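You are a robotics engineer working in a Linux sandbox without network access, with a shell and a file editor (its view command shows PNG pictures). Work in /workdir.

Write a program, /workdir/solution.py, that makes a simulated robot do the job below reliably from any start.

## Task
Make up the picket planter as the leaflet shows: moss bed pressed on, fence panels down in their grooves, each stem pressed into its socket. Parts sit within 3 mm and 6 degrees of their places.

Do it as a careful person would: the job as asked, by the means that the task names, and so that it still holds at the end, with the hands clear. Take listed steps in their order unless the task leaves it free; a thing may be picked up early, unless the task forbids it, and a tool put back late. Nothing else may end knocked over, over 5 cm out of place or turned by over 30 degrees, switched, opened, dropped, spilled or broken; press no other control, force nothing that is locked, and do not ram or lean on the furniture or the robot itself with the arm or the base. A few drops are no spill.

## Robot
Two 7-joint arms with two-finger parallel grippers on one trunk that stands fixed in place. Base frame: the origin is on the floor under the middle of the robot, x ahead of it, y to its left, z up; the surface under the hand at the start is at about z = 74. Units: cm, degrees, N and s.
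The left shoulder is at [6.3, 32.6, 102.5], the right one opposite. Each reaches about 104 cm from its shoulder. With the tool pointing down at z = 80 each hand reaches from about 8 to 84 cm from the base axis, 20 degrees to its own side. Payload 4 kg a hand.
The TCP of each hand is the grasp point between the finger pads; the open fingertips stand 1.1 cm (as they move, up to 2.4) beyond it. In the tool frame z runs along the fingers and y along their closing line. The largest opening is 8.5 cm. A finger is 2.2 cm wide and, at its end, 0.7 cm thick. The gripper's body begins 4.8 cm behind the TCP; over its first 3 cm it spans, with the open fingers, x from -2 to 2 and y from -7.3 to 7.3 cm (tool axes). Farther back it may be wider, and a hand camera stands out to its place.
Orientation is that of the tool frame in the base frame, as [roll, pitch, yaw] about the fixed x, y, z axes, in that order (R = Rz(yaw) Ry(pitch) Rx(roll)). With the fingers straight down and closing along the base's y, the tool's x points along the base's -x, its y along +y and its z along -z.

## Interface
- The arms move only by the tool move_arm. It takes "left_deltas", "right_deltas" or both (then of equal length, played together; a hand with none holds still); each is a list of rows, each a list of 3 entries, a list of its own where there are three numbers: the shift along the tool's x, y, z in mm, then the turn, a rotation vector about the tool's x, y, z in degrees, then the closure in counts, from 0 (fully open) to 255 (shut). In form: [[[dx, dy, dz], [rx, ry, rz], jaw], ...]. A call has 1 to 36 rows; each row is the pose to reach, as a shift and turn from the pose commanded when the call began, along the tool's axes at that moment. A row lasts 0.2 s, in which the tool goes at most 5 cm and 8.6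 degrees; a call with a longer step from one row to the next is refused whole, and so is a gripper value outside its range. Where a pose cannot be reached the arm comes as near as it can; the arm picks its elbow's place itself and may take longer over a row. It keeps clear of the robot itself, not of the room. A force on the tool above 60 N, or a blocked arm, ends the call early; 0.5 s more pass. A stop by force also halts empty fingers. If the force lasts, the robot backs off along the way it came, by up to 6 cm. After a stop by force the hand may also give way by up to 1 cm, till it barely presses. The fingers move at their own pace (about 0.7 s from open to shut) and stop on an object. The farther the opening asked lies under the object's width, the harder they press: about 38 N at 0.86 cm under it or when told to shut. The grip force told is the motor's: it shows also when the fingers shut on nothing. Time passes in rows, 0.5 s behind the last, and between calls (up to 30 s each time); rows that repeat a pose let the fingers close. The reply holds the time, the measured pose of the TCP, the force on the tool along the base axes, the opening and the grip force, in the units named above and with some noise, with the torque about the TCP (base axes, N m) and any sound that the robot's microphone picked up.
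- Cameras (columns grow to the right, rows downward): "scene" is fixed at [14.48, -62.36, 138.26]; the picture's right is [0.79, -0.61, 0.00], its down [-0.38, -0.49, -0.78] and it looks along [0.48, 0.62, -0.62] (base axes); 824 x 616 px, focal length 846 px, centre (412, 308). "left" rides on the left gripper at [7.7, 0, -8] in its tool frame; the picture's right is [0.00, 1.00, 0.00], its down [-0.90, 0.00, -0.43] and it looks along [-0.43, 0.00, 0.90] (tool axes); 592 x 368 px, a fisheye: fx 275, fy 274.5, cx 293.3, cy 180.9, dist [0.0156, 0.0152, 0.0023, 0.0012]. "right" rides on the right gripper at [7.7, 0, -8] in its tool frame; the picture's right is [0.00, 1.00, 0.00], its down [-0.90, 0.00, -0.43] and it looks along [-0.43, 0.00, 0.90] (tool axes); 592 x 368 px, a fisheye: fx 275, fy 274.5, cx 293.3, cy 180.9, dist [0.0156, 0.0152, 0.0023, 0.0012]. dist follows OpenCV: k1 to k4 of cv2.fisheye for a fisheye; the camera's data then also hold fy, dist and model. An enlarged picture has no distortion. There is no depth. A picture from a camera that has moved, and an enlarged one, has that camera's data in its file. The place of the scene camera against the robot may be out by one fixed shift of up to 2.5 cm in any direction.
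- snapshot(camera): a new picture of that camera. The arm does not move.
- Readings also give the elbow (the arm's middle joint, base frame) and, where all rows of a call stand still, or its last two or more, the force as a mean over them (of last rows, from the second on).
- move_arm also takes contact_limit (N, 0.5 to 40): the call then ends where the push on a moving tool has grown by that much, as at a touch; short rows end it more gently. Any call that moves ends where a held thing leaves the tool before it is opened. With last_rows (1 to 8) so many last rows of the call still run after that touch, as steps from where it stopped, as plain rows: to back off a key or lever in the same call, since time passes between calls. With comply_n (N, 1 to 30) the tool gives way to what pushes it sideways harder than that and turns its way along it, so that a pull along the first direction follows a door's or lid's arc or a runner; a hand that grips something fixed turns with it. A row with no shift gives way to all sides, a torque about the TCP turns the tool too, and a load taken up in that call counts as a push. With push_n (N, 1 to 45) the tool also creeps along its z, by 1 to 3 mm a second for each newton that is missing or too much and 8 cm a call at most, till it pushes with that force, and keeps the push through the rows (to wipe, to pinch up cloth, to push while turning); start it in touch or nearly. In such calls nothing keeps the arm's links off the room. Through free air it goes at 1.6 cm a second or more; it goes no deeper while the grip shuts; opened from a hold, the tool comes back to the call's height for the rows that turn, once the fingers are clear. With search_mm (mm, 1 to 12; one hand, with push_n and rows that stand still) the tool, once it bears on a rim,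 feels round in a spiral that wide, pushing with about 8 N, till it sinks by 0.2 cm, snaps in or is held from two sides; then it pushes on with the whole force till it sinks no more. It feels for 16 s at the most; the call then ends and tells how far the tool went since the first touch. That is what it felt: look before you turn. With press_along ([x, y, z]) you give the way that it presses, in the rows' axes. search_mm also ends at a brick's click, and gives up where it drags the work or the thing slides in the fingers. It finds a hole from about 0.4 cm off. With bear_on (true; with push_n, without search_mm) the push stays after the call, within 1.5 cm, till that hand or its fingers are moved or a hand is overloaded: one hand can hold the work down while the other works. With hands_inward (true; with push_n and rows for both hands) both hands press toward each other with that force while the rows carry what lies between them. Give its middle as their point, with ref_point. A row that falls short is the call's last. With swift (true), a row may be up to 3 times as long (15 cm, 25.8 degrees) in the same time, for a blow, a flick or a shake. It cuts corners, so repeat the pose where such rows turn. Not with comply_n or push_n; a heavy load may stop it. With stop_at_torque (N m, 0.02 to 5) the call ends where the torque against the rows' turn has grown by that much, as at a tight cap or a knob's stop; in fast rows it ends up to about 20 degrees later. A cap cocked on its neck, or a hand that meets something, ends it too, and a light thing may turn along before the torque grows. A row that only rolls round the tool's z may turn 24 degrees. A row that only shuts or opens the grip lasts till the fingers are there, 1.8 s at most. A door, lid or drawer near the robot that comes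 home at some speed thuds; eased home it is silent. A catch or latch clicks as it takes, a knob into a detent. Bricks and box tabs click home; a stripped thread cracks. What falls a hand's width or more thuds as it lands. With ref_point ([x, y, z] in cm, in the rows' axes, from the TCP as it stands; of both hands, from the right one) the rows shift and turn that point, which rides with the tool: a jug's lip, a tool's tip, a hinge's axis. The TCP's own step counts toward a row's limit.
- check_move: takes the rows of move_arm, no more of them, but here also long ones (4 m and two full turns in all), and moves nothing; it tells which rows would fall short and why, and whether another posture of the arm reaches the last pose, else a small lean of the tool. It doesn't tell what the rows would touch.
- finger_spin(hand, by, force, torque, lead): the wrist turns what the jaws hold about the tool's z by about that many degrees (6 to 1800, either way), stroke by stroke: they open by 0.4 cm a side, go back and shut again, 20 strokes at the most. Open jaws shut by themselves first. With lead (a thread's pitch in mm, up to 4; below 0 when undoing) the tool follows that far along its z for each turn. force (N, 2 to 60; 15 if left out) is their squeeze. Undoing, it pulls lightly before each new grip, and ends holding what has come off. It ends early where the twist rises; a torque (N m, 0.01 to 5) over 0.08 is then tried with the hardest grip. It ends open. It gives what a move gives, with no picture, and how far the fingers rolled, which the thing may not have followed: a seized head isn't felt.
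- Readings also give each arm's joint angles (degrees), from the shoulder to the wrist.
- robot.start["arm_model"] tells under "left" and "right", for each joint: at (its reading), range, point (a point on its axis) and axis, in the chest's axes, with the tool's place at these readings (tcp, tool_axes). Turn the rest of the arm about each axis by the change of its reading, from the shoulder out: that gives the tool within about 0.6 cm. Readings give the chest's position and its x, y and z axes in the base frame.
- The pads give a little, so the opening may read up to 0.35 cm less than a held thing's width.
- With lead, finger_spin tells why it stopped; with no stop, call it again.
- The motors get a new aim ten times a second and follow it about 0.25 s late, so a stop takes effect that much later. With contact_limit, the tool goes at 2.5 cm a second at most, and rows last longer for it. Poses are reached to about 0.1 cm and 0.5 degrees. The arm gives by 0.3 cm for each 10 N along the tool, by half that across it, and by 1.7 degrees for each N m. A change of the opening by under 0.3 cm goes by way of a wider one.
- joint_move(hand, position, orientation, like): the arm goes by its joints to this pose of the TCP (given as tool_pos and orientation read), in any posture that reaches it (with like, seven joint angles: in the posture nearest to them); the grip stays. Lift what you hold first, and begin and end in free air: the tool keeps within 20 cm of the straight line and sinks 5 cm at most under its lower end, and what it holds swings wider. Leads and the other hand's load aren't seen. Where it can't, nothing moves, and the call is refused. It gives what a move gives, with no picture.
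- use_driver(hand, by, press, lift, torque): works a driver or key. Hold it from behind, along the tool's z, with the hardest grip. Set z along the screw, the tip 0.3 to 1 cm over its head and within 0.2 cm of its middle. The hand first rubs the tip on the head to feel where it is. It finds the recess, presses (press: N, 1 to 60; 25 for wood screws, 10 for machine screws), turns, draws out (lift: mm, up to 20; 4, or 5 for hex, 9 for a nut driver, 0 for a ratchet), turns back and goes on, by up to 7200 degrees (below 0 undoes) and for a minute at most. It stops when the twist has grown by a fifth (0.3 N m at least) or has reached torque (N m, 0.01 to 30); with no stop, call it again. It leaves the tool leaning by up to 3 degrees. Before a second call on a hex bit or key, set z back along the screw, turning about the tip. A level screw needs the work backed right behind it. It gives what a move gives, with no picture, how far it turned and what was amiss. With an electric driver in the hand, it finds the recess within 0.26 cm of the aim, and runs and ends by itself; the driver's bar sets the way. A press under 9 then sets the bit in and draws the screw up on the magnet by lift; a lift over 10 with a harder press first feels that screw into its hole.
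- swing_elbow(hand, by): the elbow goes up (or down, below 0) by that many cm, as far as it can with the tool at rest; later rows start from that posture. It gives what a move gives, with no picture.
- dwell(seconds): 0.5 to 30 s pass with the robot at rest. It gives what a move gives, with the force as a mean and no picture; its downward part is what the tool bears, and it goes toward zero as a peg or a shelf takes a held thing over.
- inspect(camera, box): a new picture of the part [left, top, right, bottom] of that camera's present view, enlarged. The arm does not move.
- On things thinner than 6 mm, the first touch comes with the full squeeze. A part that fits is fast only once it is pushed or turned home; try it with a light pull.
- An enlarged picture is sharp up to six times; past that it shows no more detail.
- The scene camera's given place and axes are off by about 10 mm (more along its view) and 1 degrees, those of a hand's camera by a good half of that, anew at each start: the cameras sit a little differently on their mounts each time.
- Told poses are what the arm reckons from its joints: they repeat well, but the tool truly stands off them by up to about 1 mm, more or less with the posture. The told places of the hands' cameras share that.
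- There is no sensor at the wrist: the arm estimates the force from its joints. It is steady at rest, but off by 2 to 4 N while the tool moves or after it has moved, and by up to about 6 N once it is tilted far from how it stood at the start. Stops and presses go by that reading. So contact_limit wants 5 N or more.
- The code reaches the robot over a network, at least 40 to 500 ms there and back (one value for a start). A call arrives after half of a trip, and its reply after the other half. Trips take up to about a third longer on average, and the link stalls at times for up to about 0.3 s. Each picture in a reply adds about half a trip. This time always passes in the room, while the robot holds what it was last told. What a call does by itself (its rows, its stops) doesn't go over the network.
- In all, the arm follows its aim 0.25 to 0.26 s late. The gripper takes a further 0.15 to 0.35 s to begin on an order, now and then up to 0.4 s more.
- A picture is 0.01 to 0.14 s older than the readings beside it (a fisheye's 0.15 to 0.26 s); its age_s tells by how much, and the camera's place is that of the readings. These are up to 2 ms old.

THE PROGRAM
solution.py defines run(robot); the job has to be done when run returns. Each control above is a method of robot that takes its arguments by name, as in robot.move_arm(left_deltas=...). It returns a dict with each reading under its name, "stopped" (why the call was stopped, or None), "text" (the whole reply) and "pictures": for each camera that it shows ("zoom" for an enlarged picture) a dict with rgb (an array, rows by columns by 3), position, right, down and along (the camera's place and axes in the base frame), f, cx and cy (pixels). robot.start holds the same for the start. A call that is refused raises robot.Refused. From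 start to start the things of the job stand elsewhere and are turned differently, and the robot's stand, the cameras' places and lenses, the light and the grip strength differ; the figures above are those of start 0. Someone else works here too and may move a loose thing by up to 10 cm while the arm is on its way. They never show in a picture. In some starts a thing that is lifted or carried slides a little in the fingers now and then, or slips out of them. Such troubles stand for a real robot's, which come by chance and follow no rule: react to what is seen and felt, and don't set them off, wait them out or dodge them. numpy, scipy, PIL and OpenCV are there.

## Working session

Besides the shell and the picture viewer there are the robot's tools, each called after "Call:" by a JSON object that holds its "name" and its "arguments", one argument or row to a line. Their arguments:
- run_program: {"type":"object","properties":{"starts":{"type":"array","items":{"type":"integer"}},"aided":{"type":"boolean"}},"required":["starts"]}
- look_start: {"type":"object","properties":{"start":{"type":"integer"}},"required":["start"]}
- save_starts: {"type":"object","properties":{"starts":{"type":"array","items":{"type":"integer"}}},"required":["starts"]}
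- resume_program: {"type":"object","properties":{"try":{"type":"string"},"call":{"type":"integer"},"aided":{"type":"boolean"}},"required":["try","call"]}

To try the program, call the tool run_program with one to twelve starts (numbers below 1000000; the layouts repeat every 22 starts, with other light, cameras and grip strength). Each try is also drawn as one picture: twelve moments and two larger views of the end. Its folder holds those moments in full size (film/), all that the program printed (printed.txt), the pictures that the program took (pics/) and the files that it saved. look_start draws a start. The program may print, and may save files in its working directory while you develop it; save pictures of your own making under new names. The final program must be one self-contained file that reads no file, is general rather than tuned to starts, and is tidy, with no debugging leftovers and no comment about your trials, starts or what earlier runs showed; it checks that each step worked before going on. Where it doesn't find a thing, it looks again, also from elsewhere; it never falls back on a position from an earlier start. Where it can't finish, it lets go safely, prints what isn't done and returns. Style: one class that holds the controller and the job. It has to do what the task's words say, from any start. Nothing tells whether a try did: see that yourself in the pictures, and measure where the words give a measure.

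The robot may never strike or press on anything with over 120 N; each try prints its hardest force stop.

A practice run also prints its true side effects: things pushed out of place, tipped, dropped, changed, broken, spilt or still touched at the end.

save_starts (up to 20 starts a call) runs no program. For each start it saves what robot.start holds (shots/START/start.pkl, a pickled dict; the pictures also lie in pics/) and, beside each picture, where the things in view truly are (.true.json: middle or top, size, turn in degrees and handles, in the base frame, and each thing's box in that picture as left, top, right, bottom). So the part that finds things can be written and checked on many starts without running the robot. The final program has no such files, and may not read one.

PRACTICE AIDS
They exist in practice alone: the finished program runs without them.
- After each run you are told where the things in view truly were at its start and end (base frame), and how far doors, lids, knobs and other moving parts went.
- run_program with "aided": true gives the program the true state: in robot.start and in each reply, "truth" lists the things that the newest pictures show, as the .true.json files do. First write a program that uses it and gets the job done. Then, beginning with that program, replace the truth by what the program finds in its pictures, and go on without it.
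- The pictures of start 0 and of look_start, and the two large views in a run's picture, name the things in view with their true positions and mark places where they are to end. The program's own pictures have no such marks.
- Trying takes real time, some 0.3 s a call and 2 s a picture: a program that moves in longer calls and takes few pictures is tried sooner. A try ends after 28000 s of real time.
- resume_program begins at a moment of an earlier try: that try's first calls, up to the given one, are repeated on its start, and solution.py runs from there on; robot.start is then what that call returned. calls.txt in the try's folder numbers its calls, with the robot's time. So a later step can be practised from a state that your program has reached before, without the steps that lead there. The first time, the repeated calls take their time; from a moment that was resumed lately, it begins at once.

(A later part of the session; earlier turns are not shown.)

View /workdir/v/a.png

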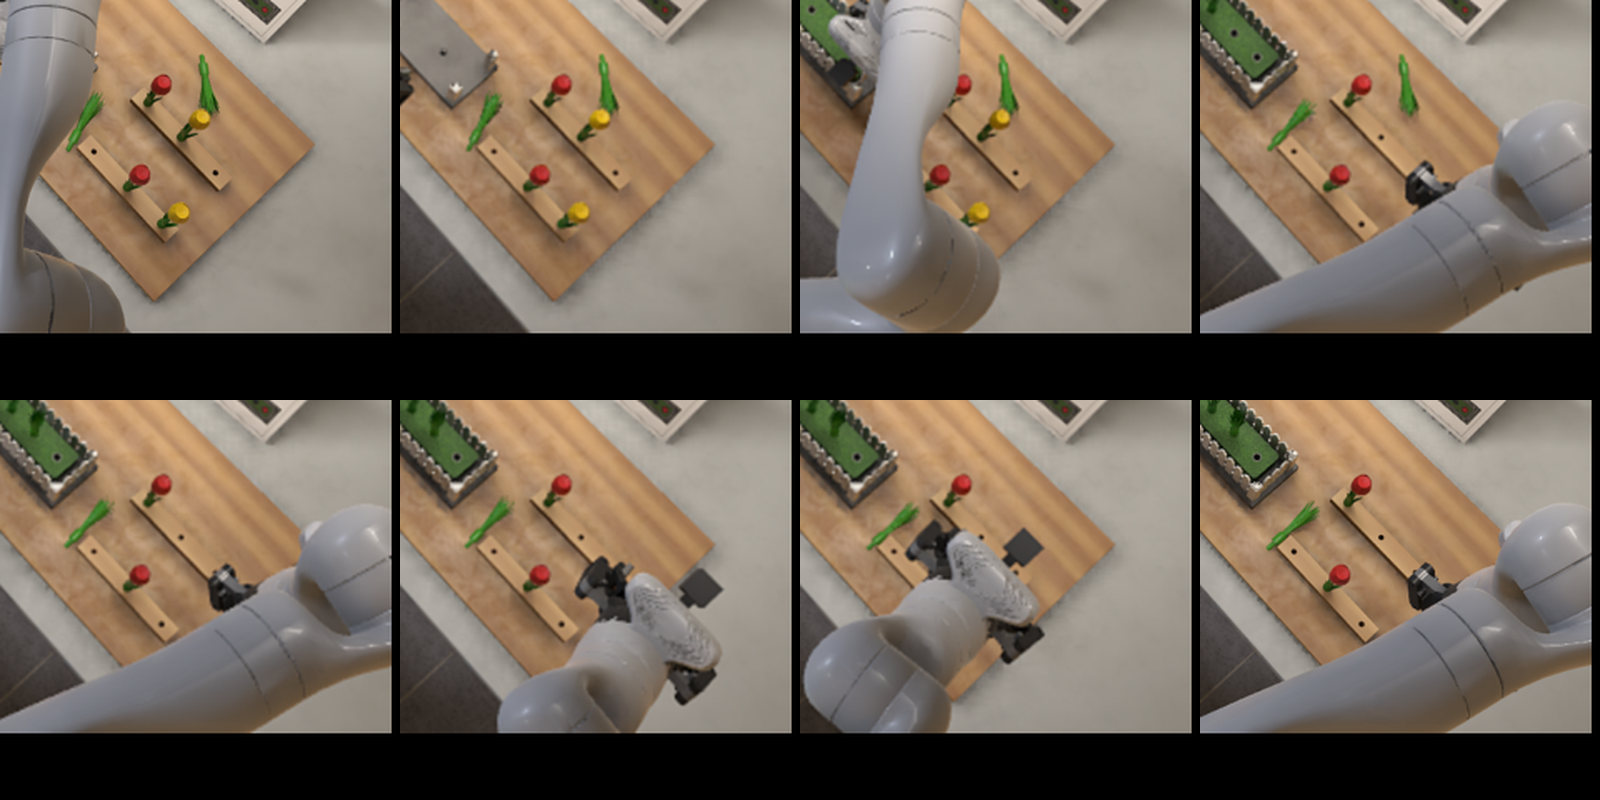

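```bash
cd /workdir; cat src/parts.py; cat src/body.py; cat src/dbg.py; cat build.sh; cat lg.sh
```

```text
# ---------------------------------------------------------------- the kit

BASE, BED, LONG, SHORT = "planter base", "moss bed", "long panel", "short panel"
YELLOW, RED, TUFT = "yellow tulip", "red tulip", "grass tuft"
PANELS, TULIPS = (LONG, SHORT), (YELLOW, RED)
TABLE, BOARD = 74.0, 1.2
PLATE, POST_X, POST_Y, POST_TOP = 1.6, 3.6, 15.2, 6.6
BED_HEIGHT, PANEL_HEIGHT, PICKET_PITCH, PIN, COLLAR = 3.4, 6.0, 1.61, 1.4, 0.63
SOCKETS = 4.7 * (np.arange(6) - 2.5)
LEAFLET_LEAN = 27
HALF_TURNS = np.array([turn(), turn(z=180)])
UPENDED = shift(z=5) @ turn(y=180)
ANY_TURN = np.array([turn(z=angle) for angle in range(0, 360, 15)])
FLAT_PLAY, ROUND_PLAY = (0.5, 0.05, 0.5, 0.1, 6, 0.5), (0.5, 0.1, 0.5, 2, 6, 2)


def greyness(rgb):
    return 300 * rgb[..., 2] / (rgb[..., 0] + rgb[..., 2] + 10)


def greenness(rgb):
    return 150 * (rgb[..., 1] - np.maximum(rgb[..., 0], rgb[..., 2])) / (rgb.mean(-1) + 20)


def filling(solids, step):
    """Points that fill convex solids."""
    points = []
    for solid in solids:
        low, size = solid.min(0), np.ptp(solid, axis=0)
        grid = np.array(list(product(*[(np.arange(n) + 0.5) / n for n in np.ceil(size / step)]))) * size + low
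        faces = ConvexHull(solid).equations
        points.append(grid[(grid @ faces[:, :3].T + faces[:, 3] < 0).all(1)])
    return np.vstack(points)


# A model has: body and rough, its edges in full and in outline; cue and paint, its colours; blocks, which enclose
# it; core, which lies within it; rests, its attitudes on the board; turns, those in which it looks the same.
# A part also has: grips; play, how far it may shift in the fingers; entry, the height over its seat at which it
# is lined up; snaps, whether it is heard to go home.
def base_model():
    solids = [slab(4.6, 16.2, PLATE, 0.2, 0.1)]
    rims = ((2.5, 4.6), about(16.2)), (about(2.5), (13.8, 16.2))
    blocks = [half @ block(x, y, (0, PLATE)) for half in HALF_TURNS for x, y in rims]
    for x, y in product(about(POST_X), (-POST_Y, 0, POST_Y)):
        span = (y - (0.85 if y >= 0 else 0.42), y + (0.85 if y <= 0 else 0.42))
        blocks.append(block((x - 0.42, x + 0.42), (y - 0.42, y + 0.42), (PLATE, 7.55)))
        solids.append(corners(block((x - 0.42, x + 0.42), span, (PLATE, POST_TOP))))
        solids.append(lathe([(0.26, 6.9), (0.36, 7.25), (0.32, 7.55)], (x, y), 10))
        if y:
            solids.append(corners(block((x - np.sign(x) * 0.85, x), (y - 0.42, y + 0.42), (PLATE, POST_TOP))))
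    solids += [lathe([(0.5, PLATE), (0.5, 2.6), (0.3, 3.0)], (0, y), 12) for y in about(9.4)]
    return SimpleNamespace(body=shape(solids, 0.4), rough=shape(solids[:1], 0.4), cue=greyness, blocks=np.array(blocks),
                           paint={"pale": filling([corners(block(about(4.6), about(16.2), (1.2, PLATE)))], 0.4)},
                           core=blocks[0], rests=[turn()], turns=HALF_TURNS)


def bed_model():
    solid = slab(2.5, 13.8, BED_HEIGHT, 0.5, 0.05)
    body = shape([solid], 0.3, [(ring(0.65, BED_HEIGHT, (0, y)), Z) for y in SOCKETS])
    grips = [pinch((x, 0, 1 + 1.1 * abs(sin(tilt))), tilt, 5, 6.4, abs(tilt) / 3 + 3 * abs(x) - 10, turn(z=90))
             for x in (-6, -3.6, 3.6, 6) for tilt in (-25, 0, 25)]
    core = block(about(2.5), about(13.8), (0, BED_HEIGHT))
    return SimpleNamespace(body=body, rough=shape([solid], 0.3), cue=greenness, paint={"green": filling([solid], 0.4)},
                           blocks=core[None], core=core, rests=[turn()], turns=HALF_TURNS,
                           grips=grips, play=FLAT_PLAY, entry=1.8, snaps=True)


def panel_model(length, pickets):
    half, pitch = length / 2, 1.2 + (length - 1 - 1.2 * pickets) / (pickets + 1)
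    middles = pitch * (np.arange(pickets) - (pickets - 1) / 2)
    outlines = [[(x - 0.6, 0), (x + 0.6, 0), (x - 0.6, 5.2), (x + 0.6, 5.2), (x, PANEL_HEIGHT)] for x in middles]
    stile = [(0.5, 0), (0.1, 0), (0, 0.15), (0, 5), (0.5, 5)]
    outlines += [[(side * (half - inward), z) for inward, z in stile] for side in (-1, 1)]
    solids = [np.array([(x, y, z) for x, z in outline for y in about(0.15)]) for outline in outlines]
    solids += [corners(block(about(half - 0.4), about(0.1), (z, z + 0.8))) for z in (0.8, 3.4)]
    body = shape(solids, 0.25)
    grips = [pinch((x, 0, z + 1.1 * abs(sin(tilt))), tilt, 0.32, 1.8,
                   abs(tilt) / 2 + 12 * abs(x) ** 0.5 + 25 * (z - 3.7))
             for x in np.linspace(2.2 - half, half - 2.2, 5) for z in (3.7, 4.5) for tilt in (-30, -15, 0, 15, 30)]
    round_the_end = (4.2, 30), (4.2, 50), (4.2, 70), (3, 90), (1.8, 110), (1.8, 130), (1.8, 180)
    grips += [pinch((end * (half - 1.9), 0, z), end * tilt, 0.32, 1.4, 20, firm=False)
              for end in (-1, 1) for z, tilt in round_the_end]
    spans = [(shift(x, 0, PANEL_HEIGHT / 2), PANEL_HEIGHT) for x in middles if abs(x) < half - 1.5]
    spans += [(shift(z=z) @ turn(y=90), length) for z in (1.5, 2.5) if length < 7]
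    grips += [pinch((0, 0, depth), tilt, width, width + 1.2, 40 + abs(tilt), middle @ turn(x=face), False, 0.9)
              for middle, width in spans for face in (-90, 90) for depth, tilt in ((0.1, 0), (0, -20), (0, 20))]
    shoves = [pinch((0, 0, (1.1 * cos(lean) - 0.55) / abs(sin(lean))), 0, 0, SHUT, 0,
                    shift(half + 2.4, 0, z) @ turn(x=lean) @ turn(z=way))
              for lean in (-90, -70, -50, -30, 30, 50, 70, 90) for z in (1.2, 2.2, 3.2) for way in (-90, 90)]
    core = block(about(half), about(0.15), (0, PANEL_HEIGHT))
    return SimpleNamespace(body=body, rough=body, cue=greyness, paint={"pale": filling(solids, 0.3)},
                           blocks=core[None], core=core, rests=[turn()], turns=HALF_TURNS,
                           grips=grips, shoves=shoves, play=FLAT_PLAY, entry=5.3, snaps=False)


def stem_model(length, colour=None):
    """A tulip of the given colour, or a grass tuft. A tulip is best held by its head, a tuft by its collar."""
    pin = lathe([(0.22, 0), (0.335, 0.13), (0.335, PIN)])
    grips = [pinch((np.sign(tilt) * (1.1 * cos(tilt) - depth), 0, 1.52 + 1.1 * abs(sin(tilt))), tilt, 1.27, 3.0,
                   abs(abs(tilt) - 43) / 4 + 30 * (0.8 - depth))
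             for tilt in (-90, -55, 35, 45, 55, 70, 90, 115) for depth in (0.75, 0.45)]
    holds = [(-0.3, 0.67, 45), (2.3, 1.27, 25)]
    if colour:
        head = lathe([(0.5, -3.3), (1.04, -2.9), (1.29, -2.3), (1.3, -1.6), (1.18, -0.8), (0.83, -0.15)]) + length * Z
        green = [pin, lathe([(COLLAR, PIN), (COLLAR, 2.7), (0.45, 3.0)]), lathe([(0.27, 3), (0.27, length - 3.3)])]
        body, paint = shape([*green, head], 0.12), {"green": filling(green[1:], 0.25), colour: filling([head], 0.25)}
        upper = [block(about(1.1), about(1.1), (3.3, 8)), block(about(1.3), about(1.3), (length - 3.3, length))]
        rests = [shift(z=0.2), shift(-length / 2, 0, 0.55) @ turn(y=86) @ turn(z=180)]
        grips += [pinch((-1.1 * sin(tilt), 0, length - 1.9 - 1.1 * cos(tilt)), tilt, 2.52, 4.2, abs(tilt) / 3 - 40)
                  for tilt in (-30, -15, 0, 15, 30, 45, 60, 90)]
        holds += [(length - 4.8, 0.54, 30), (length - 1.7, 2.52, 25)]
    else:
        green = [pin, lathe([(COLLAR, PIN), (COLLAR, 3.0), (0.44, 3.33)]), lathe([(0.45, 3.33), (0.68, 5.2)]),
                 lathe([(0.68, 5.2), (1.3, 8.2)])]
        body, paint = shape(green, 0.1), {"green": filling(green, 0.2)}
        upper = [block(about(1), about(1), (3.3, 6)), block(about(1.5), about(1.5), (6, length))]
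        rests = [shift(-5, 0, 0.48) @ turn(y=82) @ turn(z=180)]
        holds += [(4.4, 2.0, 33), (7.8, 2.6, 35)]
    grips += [pinch((1.1 * abs(cos(tilt)) - depth, 0, z), tilt, width, width + 1.2,
                    abs(tilt - 90) / 6 + cost - 12 * depth, firm=False)
              for z, width, cost in holds for depth in (0.3, 0.45 * width) for tilt in (50, 70, 90, 110, 130)]
    foot = [block(about(0.33), about(0.33), (0, PIN)), block(about(COLLAR), about(COLLAR), (PIN, 3.3))]
    core = block(about(0.4), about(0.4), (PIN, length - 1.5))
    return SimpleNamespace(body=body, rough=body, cue=None if colour else greenness, paint=paint,
                           blocks=np.array(foot + upper), core=core, rests=rests, turns=ANY_TURN,
                           grips=grips, play=ROUND_PLAY, entry=1.7, snaps=True)


KIT = {BASE: base_model(), BED: bed_model(), LONG: panel_model(14.3, 8), SHORT: panel_model(6.3, 3),
       YELLOW: stem_model(13.8, "yellow"), RED: stem_model(12.6, "red"), TUFT: stem_model(9.9)}
SEATS = {BED: [shift(z=PLATE)],
         LONG: [shift(x, y, PLATE) @ turn(z=90) for x in (POST_X, -POST_X) for y in about(POST_Y / 2)],
         SHORT: [shift(0, y, PLATE) for y in about(POST_Y)],
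         **{kind: [shift(0, y, PLATE + BED_HEIGHT - PIN) for y in about(SOCKETS[socket])]
            for kind, socket in ((YELLOW, 3), (TUFT, 4), (RED, 5))}}
STAGE = {BED: 1, LONG: 2, SHORT: 2, YELLOW: 3, TUFT: 3, RED: 3}
BOARD_TOP = block(about(16), about(44), (-BOARD, 0))
FOOTPRINT = block(about(4.8), about(16.4), (0, PLATE))
PAGE = block(about(0.1), about(21), (2, 29.7))


def new_thing(kind, pose):
    """A thing on the table. seat is set once it sits in the planter, in_hand and grip while it is held,
    and lost when it is no longer known to be at its pose."""
    return SimpleNamespace(kind=kind, model=KIT[kind], pose=pose, seat=None, in_hand=None, grip=None, lost=False)


def middle_of(thing):
    points = corners(thing.model.blocks)
    return carry(thing.pose, (points.min(0) + points.max(0)) / 2)


def is_level(thing):
    return thing.pose[2, 2] > 0.99999


def misplacement(pose, goal, model):
    """How far the foot of a part is from where it belongs."""
    foot = corners(model.blocks[0])[::2] * (1, 1, 0) * (model.turns is not ANY_TURN)
    return norm(carry(pose, foot) - carry(goal, foot), axis=1).max()


def best_of(ways, count=1):
    return sorted((way for way in ways if way.merit > -np.inf), key=lambda way: -way.merit)[:count]


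def ranking(merits, count=6):
    """Numbers of the best of those that are possible."""
    order = np.argsort(-merits)[:count]
    return order[merits[order] > -np.inf]


def second_grips(model, first):
    """The best firm grips that a hand can take on a part while the other one has the first grip."""
    ways = []
    for grip, take in product(model.grips, model.turns):
        if grip.firm:
            blocks = np.array([take @ grip.tool @ shift(z=-back) @ gripper(grip.opening) for back in (0, 3)])
            room = gaps(blocks, first.tool @ gripper(first.opening), 2.0).min()
            ways.append(SimpleNamespace(merit=20 * room - grip.cost if room > 0.3 else -np.inf, grip=grip, take=take))
    return best_of(ways, 8)
# ---------------------------------------------------------------- the robot

SIDE = {"left": 1, "right": -1}
OTHER = {"left": "right", "right": "left"}
UPPER_ARM, FOREARM, WRIST = 42.08, 31.44, 30.95
JOINT_LIMITS = np.array([175, 126, 175, 145, 175, 117, 175])
DOWN = turn(x=180)
SHUT, WIDE = 0.0, 8.5
CAMERA = towards((7.7, 0, -8), (-0.4311, 0, 0.9023), Y)
HOUSING = [block(about(3.75), about(3.75), (-13, -8.5)), block(about(4.7), about(4.7), (-36, -13)),
           block((5.6, 9.8), about(1.6), (-12.5, -8.0)), block((-6, -3.5), about(2), (-11.7, -7.8)),
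           block((0, 8.5), about(4.5), (-19, -13))]
# tool is the tool's pose in the part's frame. Only a firm grip will do for setting the part.
# feel is how much farther the open fingers go to feel for the ground.
Grip = namedtuple("Grip", "tool width opening cost firm feel")


def fingertip(opening):
    """How far the fingers end beyond the TCP."""
    return np.sqrt(5.7 ** 2 - (opening / 2 - 0.5) ** 2) - 3.25


def gripper(opening):
    """Blocks of the hand in the tool's frame: the six of the fingers first."""
    tip, half = fingertip(opening), opening / 2
    spans = [(1.1, (half, half + 0.7), (tip - 3.75, tip)), (1.1, (half + 0.7, half + 1.35), (tip - 3.75, tip - 0.4)),
             (1.6, (half, half + 2.4), (tip - 6.3, tip - 3.75))]
    fingers = [block(about(x), side * np.array(y), z) for x, y, z in spans for side in (-1, 1)]
    return np.array(fingers + [block(about(2), about(6.2 + 0.13 * opening), (-10, tip - 6.3))] + HOUSING)


def pad_marks(y, z):
    """The light side faces of the finger pads."""
    face = np.array([(1.1, y[0], z[0]), (1.1, y[1], z[0]), (1.1, y[1], z[1]), (1.1, y[0], z[1])])
    return shape([], 0.1, [(face, X), ((face * [1, -1, 1])[::-1], X)])


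PADS = {SHUT: pad_marks((0.095, 0.568), (-1.365, 2.053)), WIDE: pad_marks((4.441, 4.95), (-2.668, 0.759))}


def wrist_of(poses):
    return poses[..., :3, 3] - WRIST * poses[..., :3, 2]


def postures(hand, shoulder, poses):
    """For each tool pose: joint angles with the elbow up, their margin to limits and dead points, and the elbow."""
    def bend(direction):
        about_z, about_y = np.arctan2(direction[..., 1], direction[..., 0]), np.arccos(direction[..., 2].clip(-1, 1))
        rotation = Rotation.from_euler("ZY", np.c_[about_z.ravel(), about_y.ravel()]).as_matrix()
        return about_z, about_y, np.swapaxes(rotation.reshape(*about_z.shape, 3, 3), -1, -2)

    side, swivel = SIDE[hand], np.radians(np.arange(-10, 66, 15))[:, None]
    wrist = (wrist_of(poses) - shoulder)[:, None]
    span, ahead = norm(wrist, axis=-1, keepdims=True), unit(wrist)
    up = unit(Z - ahead * ahead[..., 2:])
    along = (UPPER_ARM ** 2 - FOREARM ** 2 + span ** 2) / (2 * span)
    out = np.cos(swivel) * up + np.sin(swivel) * side * np.cross(up, ahead)
    elbow = along * ahead + np.sqrt((UPPER_ARM ** 2 - along ** 2).clip(0)) * out
    q1, q2, upper = bend(unit(elbow))
    q3, q4, lower = bend((upper @ unit(wrist - elbow)[..., None])[..., 0])
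    tool = lower @ upper @ poses[:, None, :3, :3]
    q5, q6, _ = bend(tool[..., 2])
    q7 = np.arctan2(-tool[..., 2, 1], tool[..., 2, 0])
    angles = np.degrees(np.stack([-side * q1, q2, side * q3, q4, side * q5, q6, side * q7], -1))
    margin = np.minimum(JOINT_LIMITS - abs(angles), 40).min(-1)
    lean = np.degrees(np.arccos(ahead[..., 2]) - np.arccos((along[..., 0] / UPPER_ARM).clip(-1, 1)))
    margin = np.minimum(np.min([margin, 1.5 * (angles[..., 3] - 12), 2 * angles[..., 5]], 0), 2 * lean)
    margin = np.where(span[..., 0] < UPPER_ARM + FOREARM, margin, -20)
    best = np.arange(len(poses)), (margin - 9 * abs(swivel[:, 0] - 0.6)).argmax(1)
    return angles[best], margin[best], shoulder + elbow[best]


def limb(a, b):
    return towards(a, b - a, (1, 0.01, 0)) @ block(about(5), about(5), (-3, norm(b - a) + 3))


def pinch(tip, tilt, width, opening, cost, stance=turn(), firm=True, feel=0.0):
    """A grip with the fingers' ends at tip, leaning about their closing line, all in the stance's frame."""
    tool = stance @ shift(*tip) @ turn(y=tilt) @ DOWN @ shift(z=-fingertip(width))
    return Grip(tool, width, opening, cost, firm, feel)




import pickle,time,traceback,os
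np.set_printoptions(precision=2,suppress=True,linewidth=200)
LOG=open('log.txt','w')
def log(*a): print(*a,file=LOG); LOG.flush()
_fit=fit
LAST={}
def fit(sights,start,spread,reaches):
    r=_fit(sights,start,spread,reaches); LAST['r']=r; return r
_scan=scan
def scan(plans,paint,poses,*a):
    r=_scan(plans,paint,poses,*a); log('   scan',list(paint),round(float(r[0]),2),None if r[1] is None else r[1][:3,3]); return r
class Spy:
    def __init__(s,r): s.r=r; s.start=r.start; s.Refused=r.Refused; s.truth={}; s.n=0; s.take(r.start)
    def take(s,rep):
        t=rep.get('truth')
        if t: s.new=(t['things'] if isinstance(t,dict) else t)
    def __getattr__(s,name):
        def call(**k):
            rep=getattr(s.r,name)(**k); s.n+=1; s.take(rep)
            ex=[l for l in rep['text'].split('\n') if not l.startswith(('left_','right_','chest','time_s','truth')) and 'joints allow' not in l]
            if name in('move_arm','joint_move') and (rep['stopped'] or ex): log(f'   #{s.n}',name,rep['stopped'],[e[:200] for e in ex])
            return rep
        return call
def strip(t): return None if t is None else {k:(v._asdict() if k=='grip' and v else v) for k,v in vars(t).items() if k!='model'}
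class Dbg(PlanterJob):
    def __init__(s,robot):
        super().__init__(robot); s.nv=0; os.makedirs('views',exist_ok=True)
    def true(s,thing):
        T=[t for t in getattr(s.robot,'new',[]) if thing.kind.split()[0] in t['name'] and thing.kind.split()[1] in t['name']]
        if not T: return ''
        c=middle_of(thing); t=min(T,key=lambda t:norm(t['centre']-c))
        return f"true d={np.array(t['centre'])-c} yaw {t['yaw']} tilt {t['tilt']}"
    def say(s,thing):
        p=thing.pose; ax=p[:3,2] if p[2,2]<.7 else p[:3,0]
        return f"{thing.kind} {middle_of(thing)} yaw {np.degrees(np.arctan2(ax[1],ax[0])):.1f} tilt {np.degrees(np.arccos(min(1,p[2,2]))):.1f} {s.true(thing)}"
    def look(s,hand,points=None):
        v=super().look(hand,points); s.nv+=1; v.n=s.nv
        d=dict(vars(v)); d['rgb']=cv2.imencode('.jpg',v.rgb.astype(np.uint8),[1,97,cv2.IMWRITE_JPEG_SAMPLING_FACTOR,cv2.IMWRITE_JPEG_SAMPLING_FACTOR_444])[1]
        d['state']=dict(things=[strip(t) for t in s.things],readings={k:x for k,x in s.readings.items() if k not in('pictures','truth','arm_model')},base=strip(s.base),board=s.board,leaflet=s.leaflet,ground=s.ground,fixtures=s.fixtures,mount=s.mount,shoulder=s.shoulder,truth=getattr(s.robot,'new',None),call=s.robot.n)
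        pickle.dump(d,open(f'views/{s.nv:03d}.pkl','wb')); return v
    def calibrate(s,hand):
        r=super().calibrate(hand); log('calibrate',hand,r,*LAST['r'],'v',s.nv,'cpu',time.process_time()); return r
    def fit_thing(s,thing,views,guesses,spread):
        t=time.process_time(); r=super().fit_thing(thing,views,guesses,spread); old=thing.pose; thing.pose=r[0]
        log('  fit',[v.n for v in views],views[0].hand[0],r[1],'moved',np.round(apart(old,r[0]),2),s.say(thing),f'{time.process_time()-t:.1f}s'); thing.pose=old; return r
    def find_parts(s,views):
        t=time.process_time(); n=len(s.things); super().find_parts(views); log('parts',[v.n for v in views],f'{time.process_time()-t:.1f}s')
        for t in s.things[n:]: log('    ',s.say(t))
    def grasp(s,thing,w):
        g=thing.pose@w.take@w.grip.tool
        log('  pick',w.hand,'merit',round(w.merit,1),'at',w.grip.tool[:3,3],'w',w.grip.width,'cost',round(w.grip.cost,1),'z',g[:3,2],'x',g[:3,0],'call',s.robot.n); super().grasp(thing,w); log('  got',s.width(w.hand))
    def set_fingers(s,hand,opening):
        super().set_fingers(hand,opening)
        if opening==SHUT and s.board is not None: log('   shut',s.width(hand),s.readings[hand+'_contact_force'])
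    def put_down(s,hand,spots): th=s.held[hand]; super().put_down(hand,spots); log('  laid',s.say(th),'call',s.robot.n)
    def press(s,hand,goal,force): super().press(hand,goal,force); log('  pressed',hand,(inv(s.base.pose)@goal)[:3,3],'z',s.tool(hand)[:3,2],s.heard)
    def move(s,hand,*stops,**k):
        r=super().move(hand,*stops,**k); e=apart(stops[-1],s.tool(hand))
        if not r or k.get('step',1)<.16: log(f'   #{s.robot.n} move',hand[0],r,k,'left',(stops[-1]-s.tool(hand))[:3,3],round(e[1],1),'F',s.readings[hand+'_contact_force'],'w',s.width(hand),'' if r or 'contact_limit' in k else (s.readings[hand+'_joint angles'],postures(hand,s.shoulder[hand],stops[-1][None])[:2]))
        return r
    def measure(s,hand,seat,leeway):
        th=s.held[hand]; t=time.process_time()
        try: g=super().measure(hand,seat,leeway)
        finally: p,sh=LAST['r']; log('  meas',[s.nv-1,s.nv],sh,'grip',p[:6],'base',p[6:9],'w',p[12:15],f'{time.process_time()-t:.1f}s')
        log('       off',(th.pose-g)[:3,3],turn_of(th.pose@inv(g)),s.true(th)); return g
    def aim_camera(s,hand,points,sides,*a,**k):
        super().aim_camera(hand,points,sides,*a,**k); eye=(s.tool(hand)@CAMERA)[:3,3]; d=eye-points.mean(0)
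        log('  aim',hand[0],unit(d),round(norm(d)),'side',round((np.array(sides)@unit(d)).max(),2),'hidden',round(screened(points,eye,np.array([*s.fixtures,*s.standing(a[0] if a else None),*s.arm(OTHER[hand],empty=True)])).mean(),2))
    def advance(s):
        log(f'== {next((k for k in SEATS if s.open_seats(k)),None)} call {s.robot.n} t={s.readings["time_s"]} cpu {time.process_time():.0f}')
        try: super().advance()
        except Exception as e: log('!! ',repr(e),'call',s.robot.n,'view',s.nv); raise
    def recover(s):
        try: super().recover()
        except Exception as e: log('!!R ',repr(e),'call',s.robot.n,'view',s.nv); raise
    def search(s,thing,views):
        r=super().search(thing,views); old=thing.pose; thing.pose=(r+[old])[0]; log('  search',[v.n for v in views][::9],len(r),s.backing_for(thing,views)(thing.pose[None]),s.say(thing)); thing.pose=old; return r
def run(robot):
    j=Dbg(Spy(robot))
    try: j.run()
    finally: log('end calls',j.robot.n,'views',j.nv,'t',j.readings['time_s'],'cpu',time.process_time())
#!/bin/bash
cd /workdir
python - "$1" <<'P'
import sys
s="\n\n\n".join(open(f'src/{f}.py').read().strip() for f in 'head geo body pic parts find job'.split())+"\n"
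open('final.py','w').write(s)
open('solution.py','w').write(s+(open('src/dbg.py').read() if sys.argv[1]!='final' else ''))
P
#!/bin/bash
grep -v "scan\|  aim\|^parts\|calibrate\|planter base\|^     [a-z]\|  got" runs/$1/log.txt | sed -e 's/RuntimeError//; s/long panel/LP/g; s/contact_limit/cl/; s/  */ /g; s/ [0-9.]*s$//' | cut -c1-${2:-165}
```

```bash
cd /workdir; head -c 1500 runs/023_start97/calls.txt; wc -l runs/023_start97/calls.txt; ls runs/023_start97/pics | sed -n '1,5p;100,348p' | grep png | tr '\n' ' '
```

```text
1 7.9 s joint_move
2 9.0 s move_arm
3 17.0 s joint_move
4 18.1 s move_arm
5 22.5 s joint_move
6 23.6 s move_arm
7 23.9 s snapshot
8 28.4 s joint_move
9 29.5 s move_arm
10 29.7 s snapshot
11 34.2 s joint_move
12 35.4 s move_arm
13 37.9 s move_arm
14 39.5 s move_arm
15 39.7 s inspect
16 42.4 s move_arm
17 43.9 s move_arm
18 44.1 s inspect
19 49.0 s joint_move
20 50.2 s move_arm
21 52.7 s move_arm
22 54.2 s move_arm
23 54.5 s inspect
24 57.2 s move_arm
25 58.7 s move_arm
26 58.9 s inspect
27 60.6 s move_arm
28 64.1 s joint_move
29 65.3 s move_arm
30 65.5 s snapshot
31 69.3 s joint_move
32 70.5 s move_arm
33 70.7 s snapshot
34 74.8 s joint_move
35 76.0 s move_arm
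36 76.2 s snapshot
37 78.7 s joint_move
38 79.8 s move_arm
39 80.2 s snapshot
40 82.2 s joint_move
41 83.3 s move_arm
42 83.5 s snapshot
43 86.6 s joint_move
44 87.7 s move_arm
45 89.3 s move_arm
46 92.7 s joint_move
47 93.9 s move_arm
48 94.1 s snapshot
49 96.7 s joint_move
50 97.8 s move_arm
51 98.0 s snapshot
52 102.0 s joint_move
53 103.2 s move_arm
54 103.4 s snapshot
55 106.4 s joint_move
56 107.6 s move_arm
57 107.8 s snapshot
58 109.9 s joint_move
59 111.0 s move_arm
60 111.3 s snapshot
61 114.3 s joint_move
62 115.5 s move_arm
63 131.9 s move_arm
64 132.2 s inspect
65 135.6 s move_arm
66 135.8 s inspect
67 140.3 s move_arm
68 142.2 s move_arm
69 145.9 s move_arm
70 146.1 s inspect
71 150.6 s move_arm
72 152.9 s move_arm
73 154.8 s move_arm
74 157.0 s move_arm
75 160.0 s move_arm
76 166.8 s move_arm
77 170.9 s mo702 runs/023_start97/calls.txt
000_left.png 000_right.png 242_zoom.png 243_zoom.png 250_zoom.png 251_zoom.png 261_zoom.png 269_zoom.png 270_zoom.png 274_zoom.png 275_zoom.png 285_zoom.png 293_zoom.png 294_zoom.png 307_zoom.png 314_zoom.png 315_zoom.png 328_zoom.png 330_zoom.png 334_zoom.png 349_left.png 352_left.png 356_left.png 359_left.png 362_left.png 368_right.png 371_right.png 374_right.png 377_right.png 380_right.png 385_zoom.png 387_zoom.png 389_zoom.png 391_zoom.png 393_zoom.png 395_zoom.png 398_zoom.png 407_zoom.png 408_zoom.png 417_zoom.png 420_zoom.png 425_zoom.png 441_left.png 444_left.png 447_left.png 450_left.png 453_left.png 459_right.png 462_right.png 465_right.png 468_right.png 471_right.png 476_zoom.png 478_zoom.png 480_zoom.png 482_zoom.png 484_zoom.png 486_zoom.png 491_zoom.png 507_left.png 510_left.png 513_left.png 516_left.png 519_left.png 525_right.png 528_right.png 532_right.png 535_right.png 538_right.png 542_zoom.png 544_zoom.png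 546_zoom.png 548_zoom.png 550_zoom.png 552_zoom.png 557_zoom.png 573_left.png 576_left.png 579_left.png 582_left.png 585_left.png 591_right.png 595_right.png 598_right.png 601_right.png 604_right.png 608_zoom.png 610_zoom.png 612_zoom.png 614_zoom.png 616_zoom.png 618_zoom.png 624_zoom.png 637_left.png 640_left.png 643_left.png 646_left.png 649_left.png 655_right.png 658_right.png 662_right.png 665_right.png 668_right.png 672_zoom.png 674_zoom.png 676_zoom.png 678_zoom.png 680_zoom.png 682_zoom.png 687_zoom.png 701_left.png 704_left.png 707_left.png 710_left.png 713_left.png 719_right.png 722_right.png 725_right.png 728_right.png 731_right.png 735_zoom.png 737_zoom.png 740_zoom.png 742_zoom.png 745_zoom.png 749_zoom.png 754_zoom.png 
```

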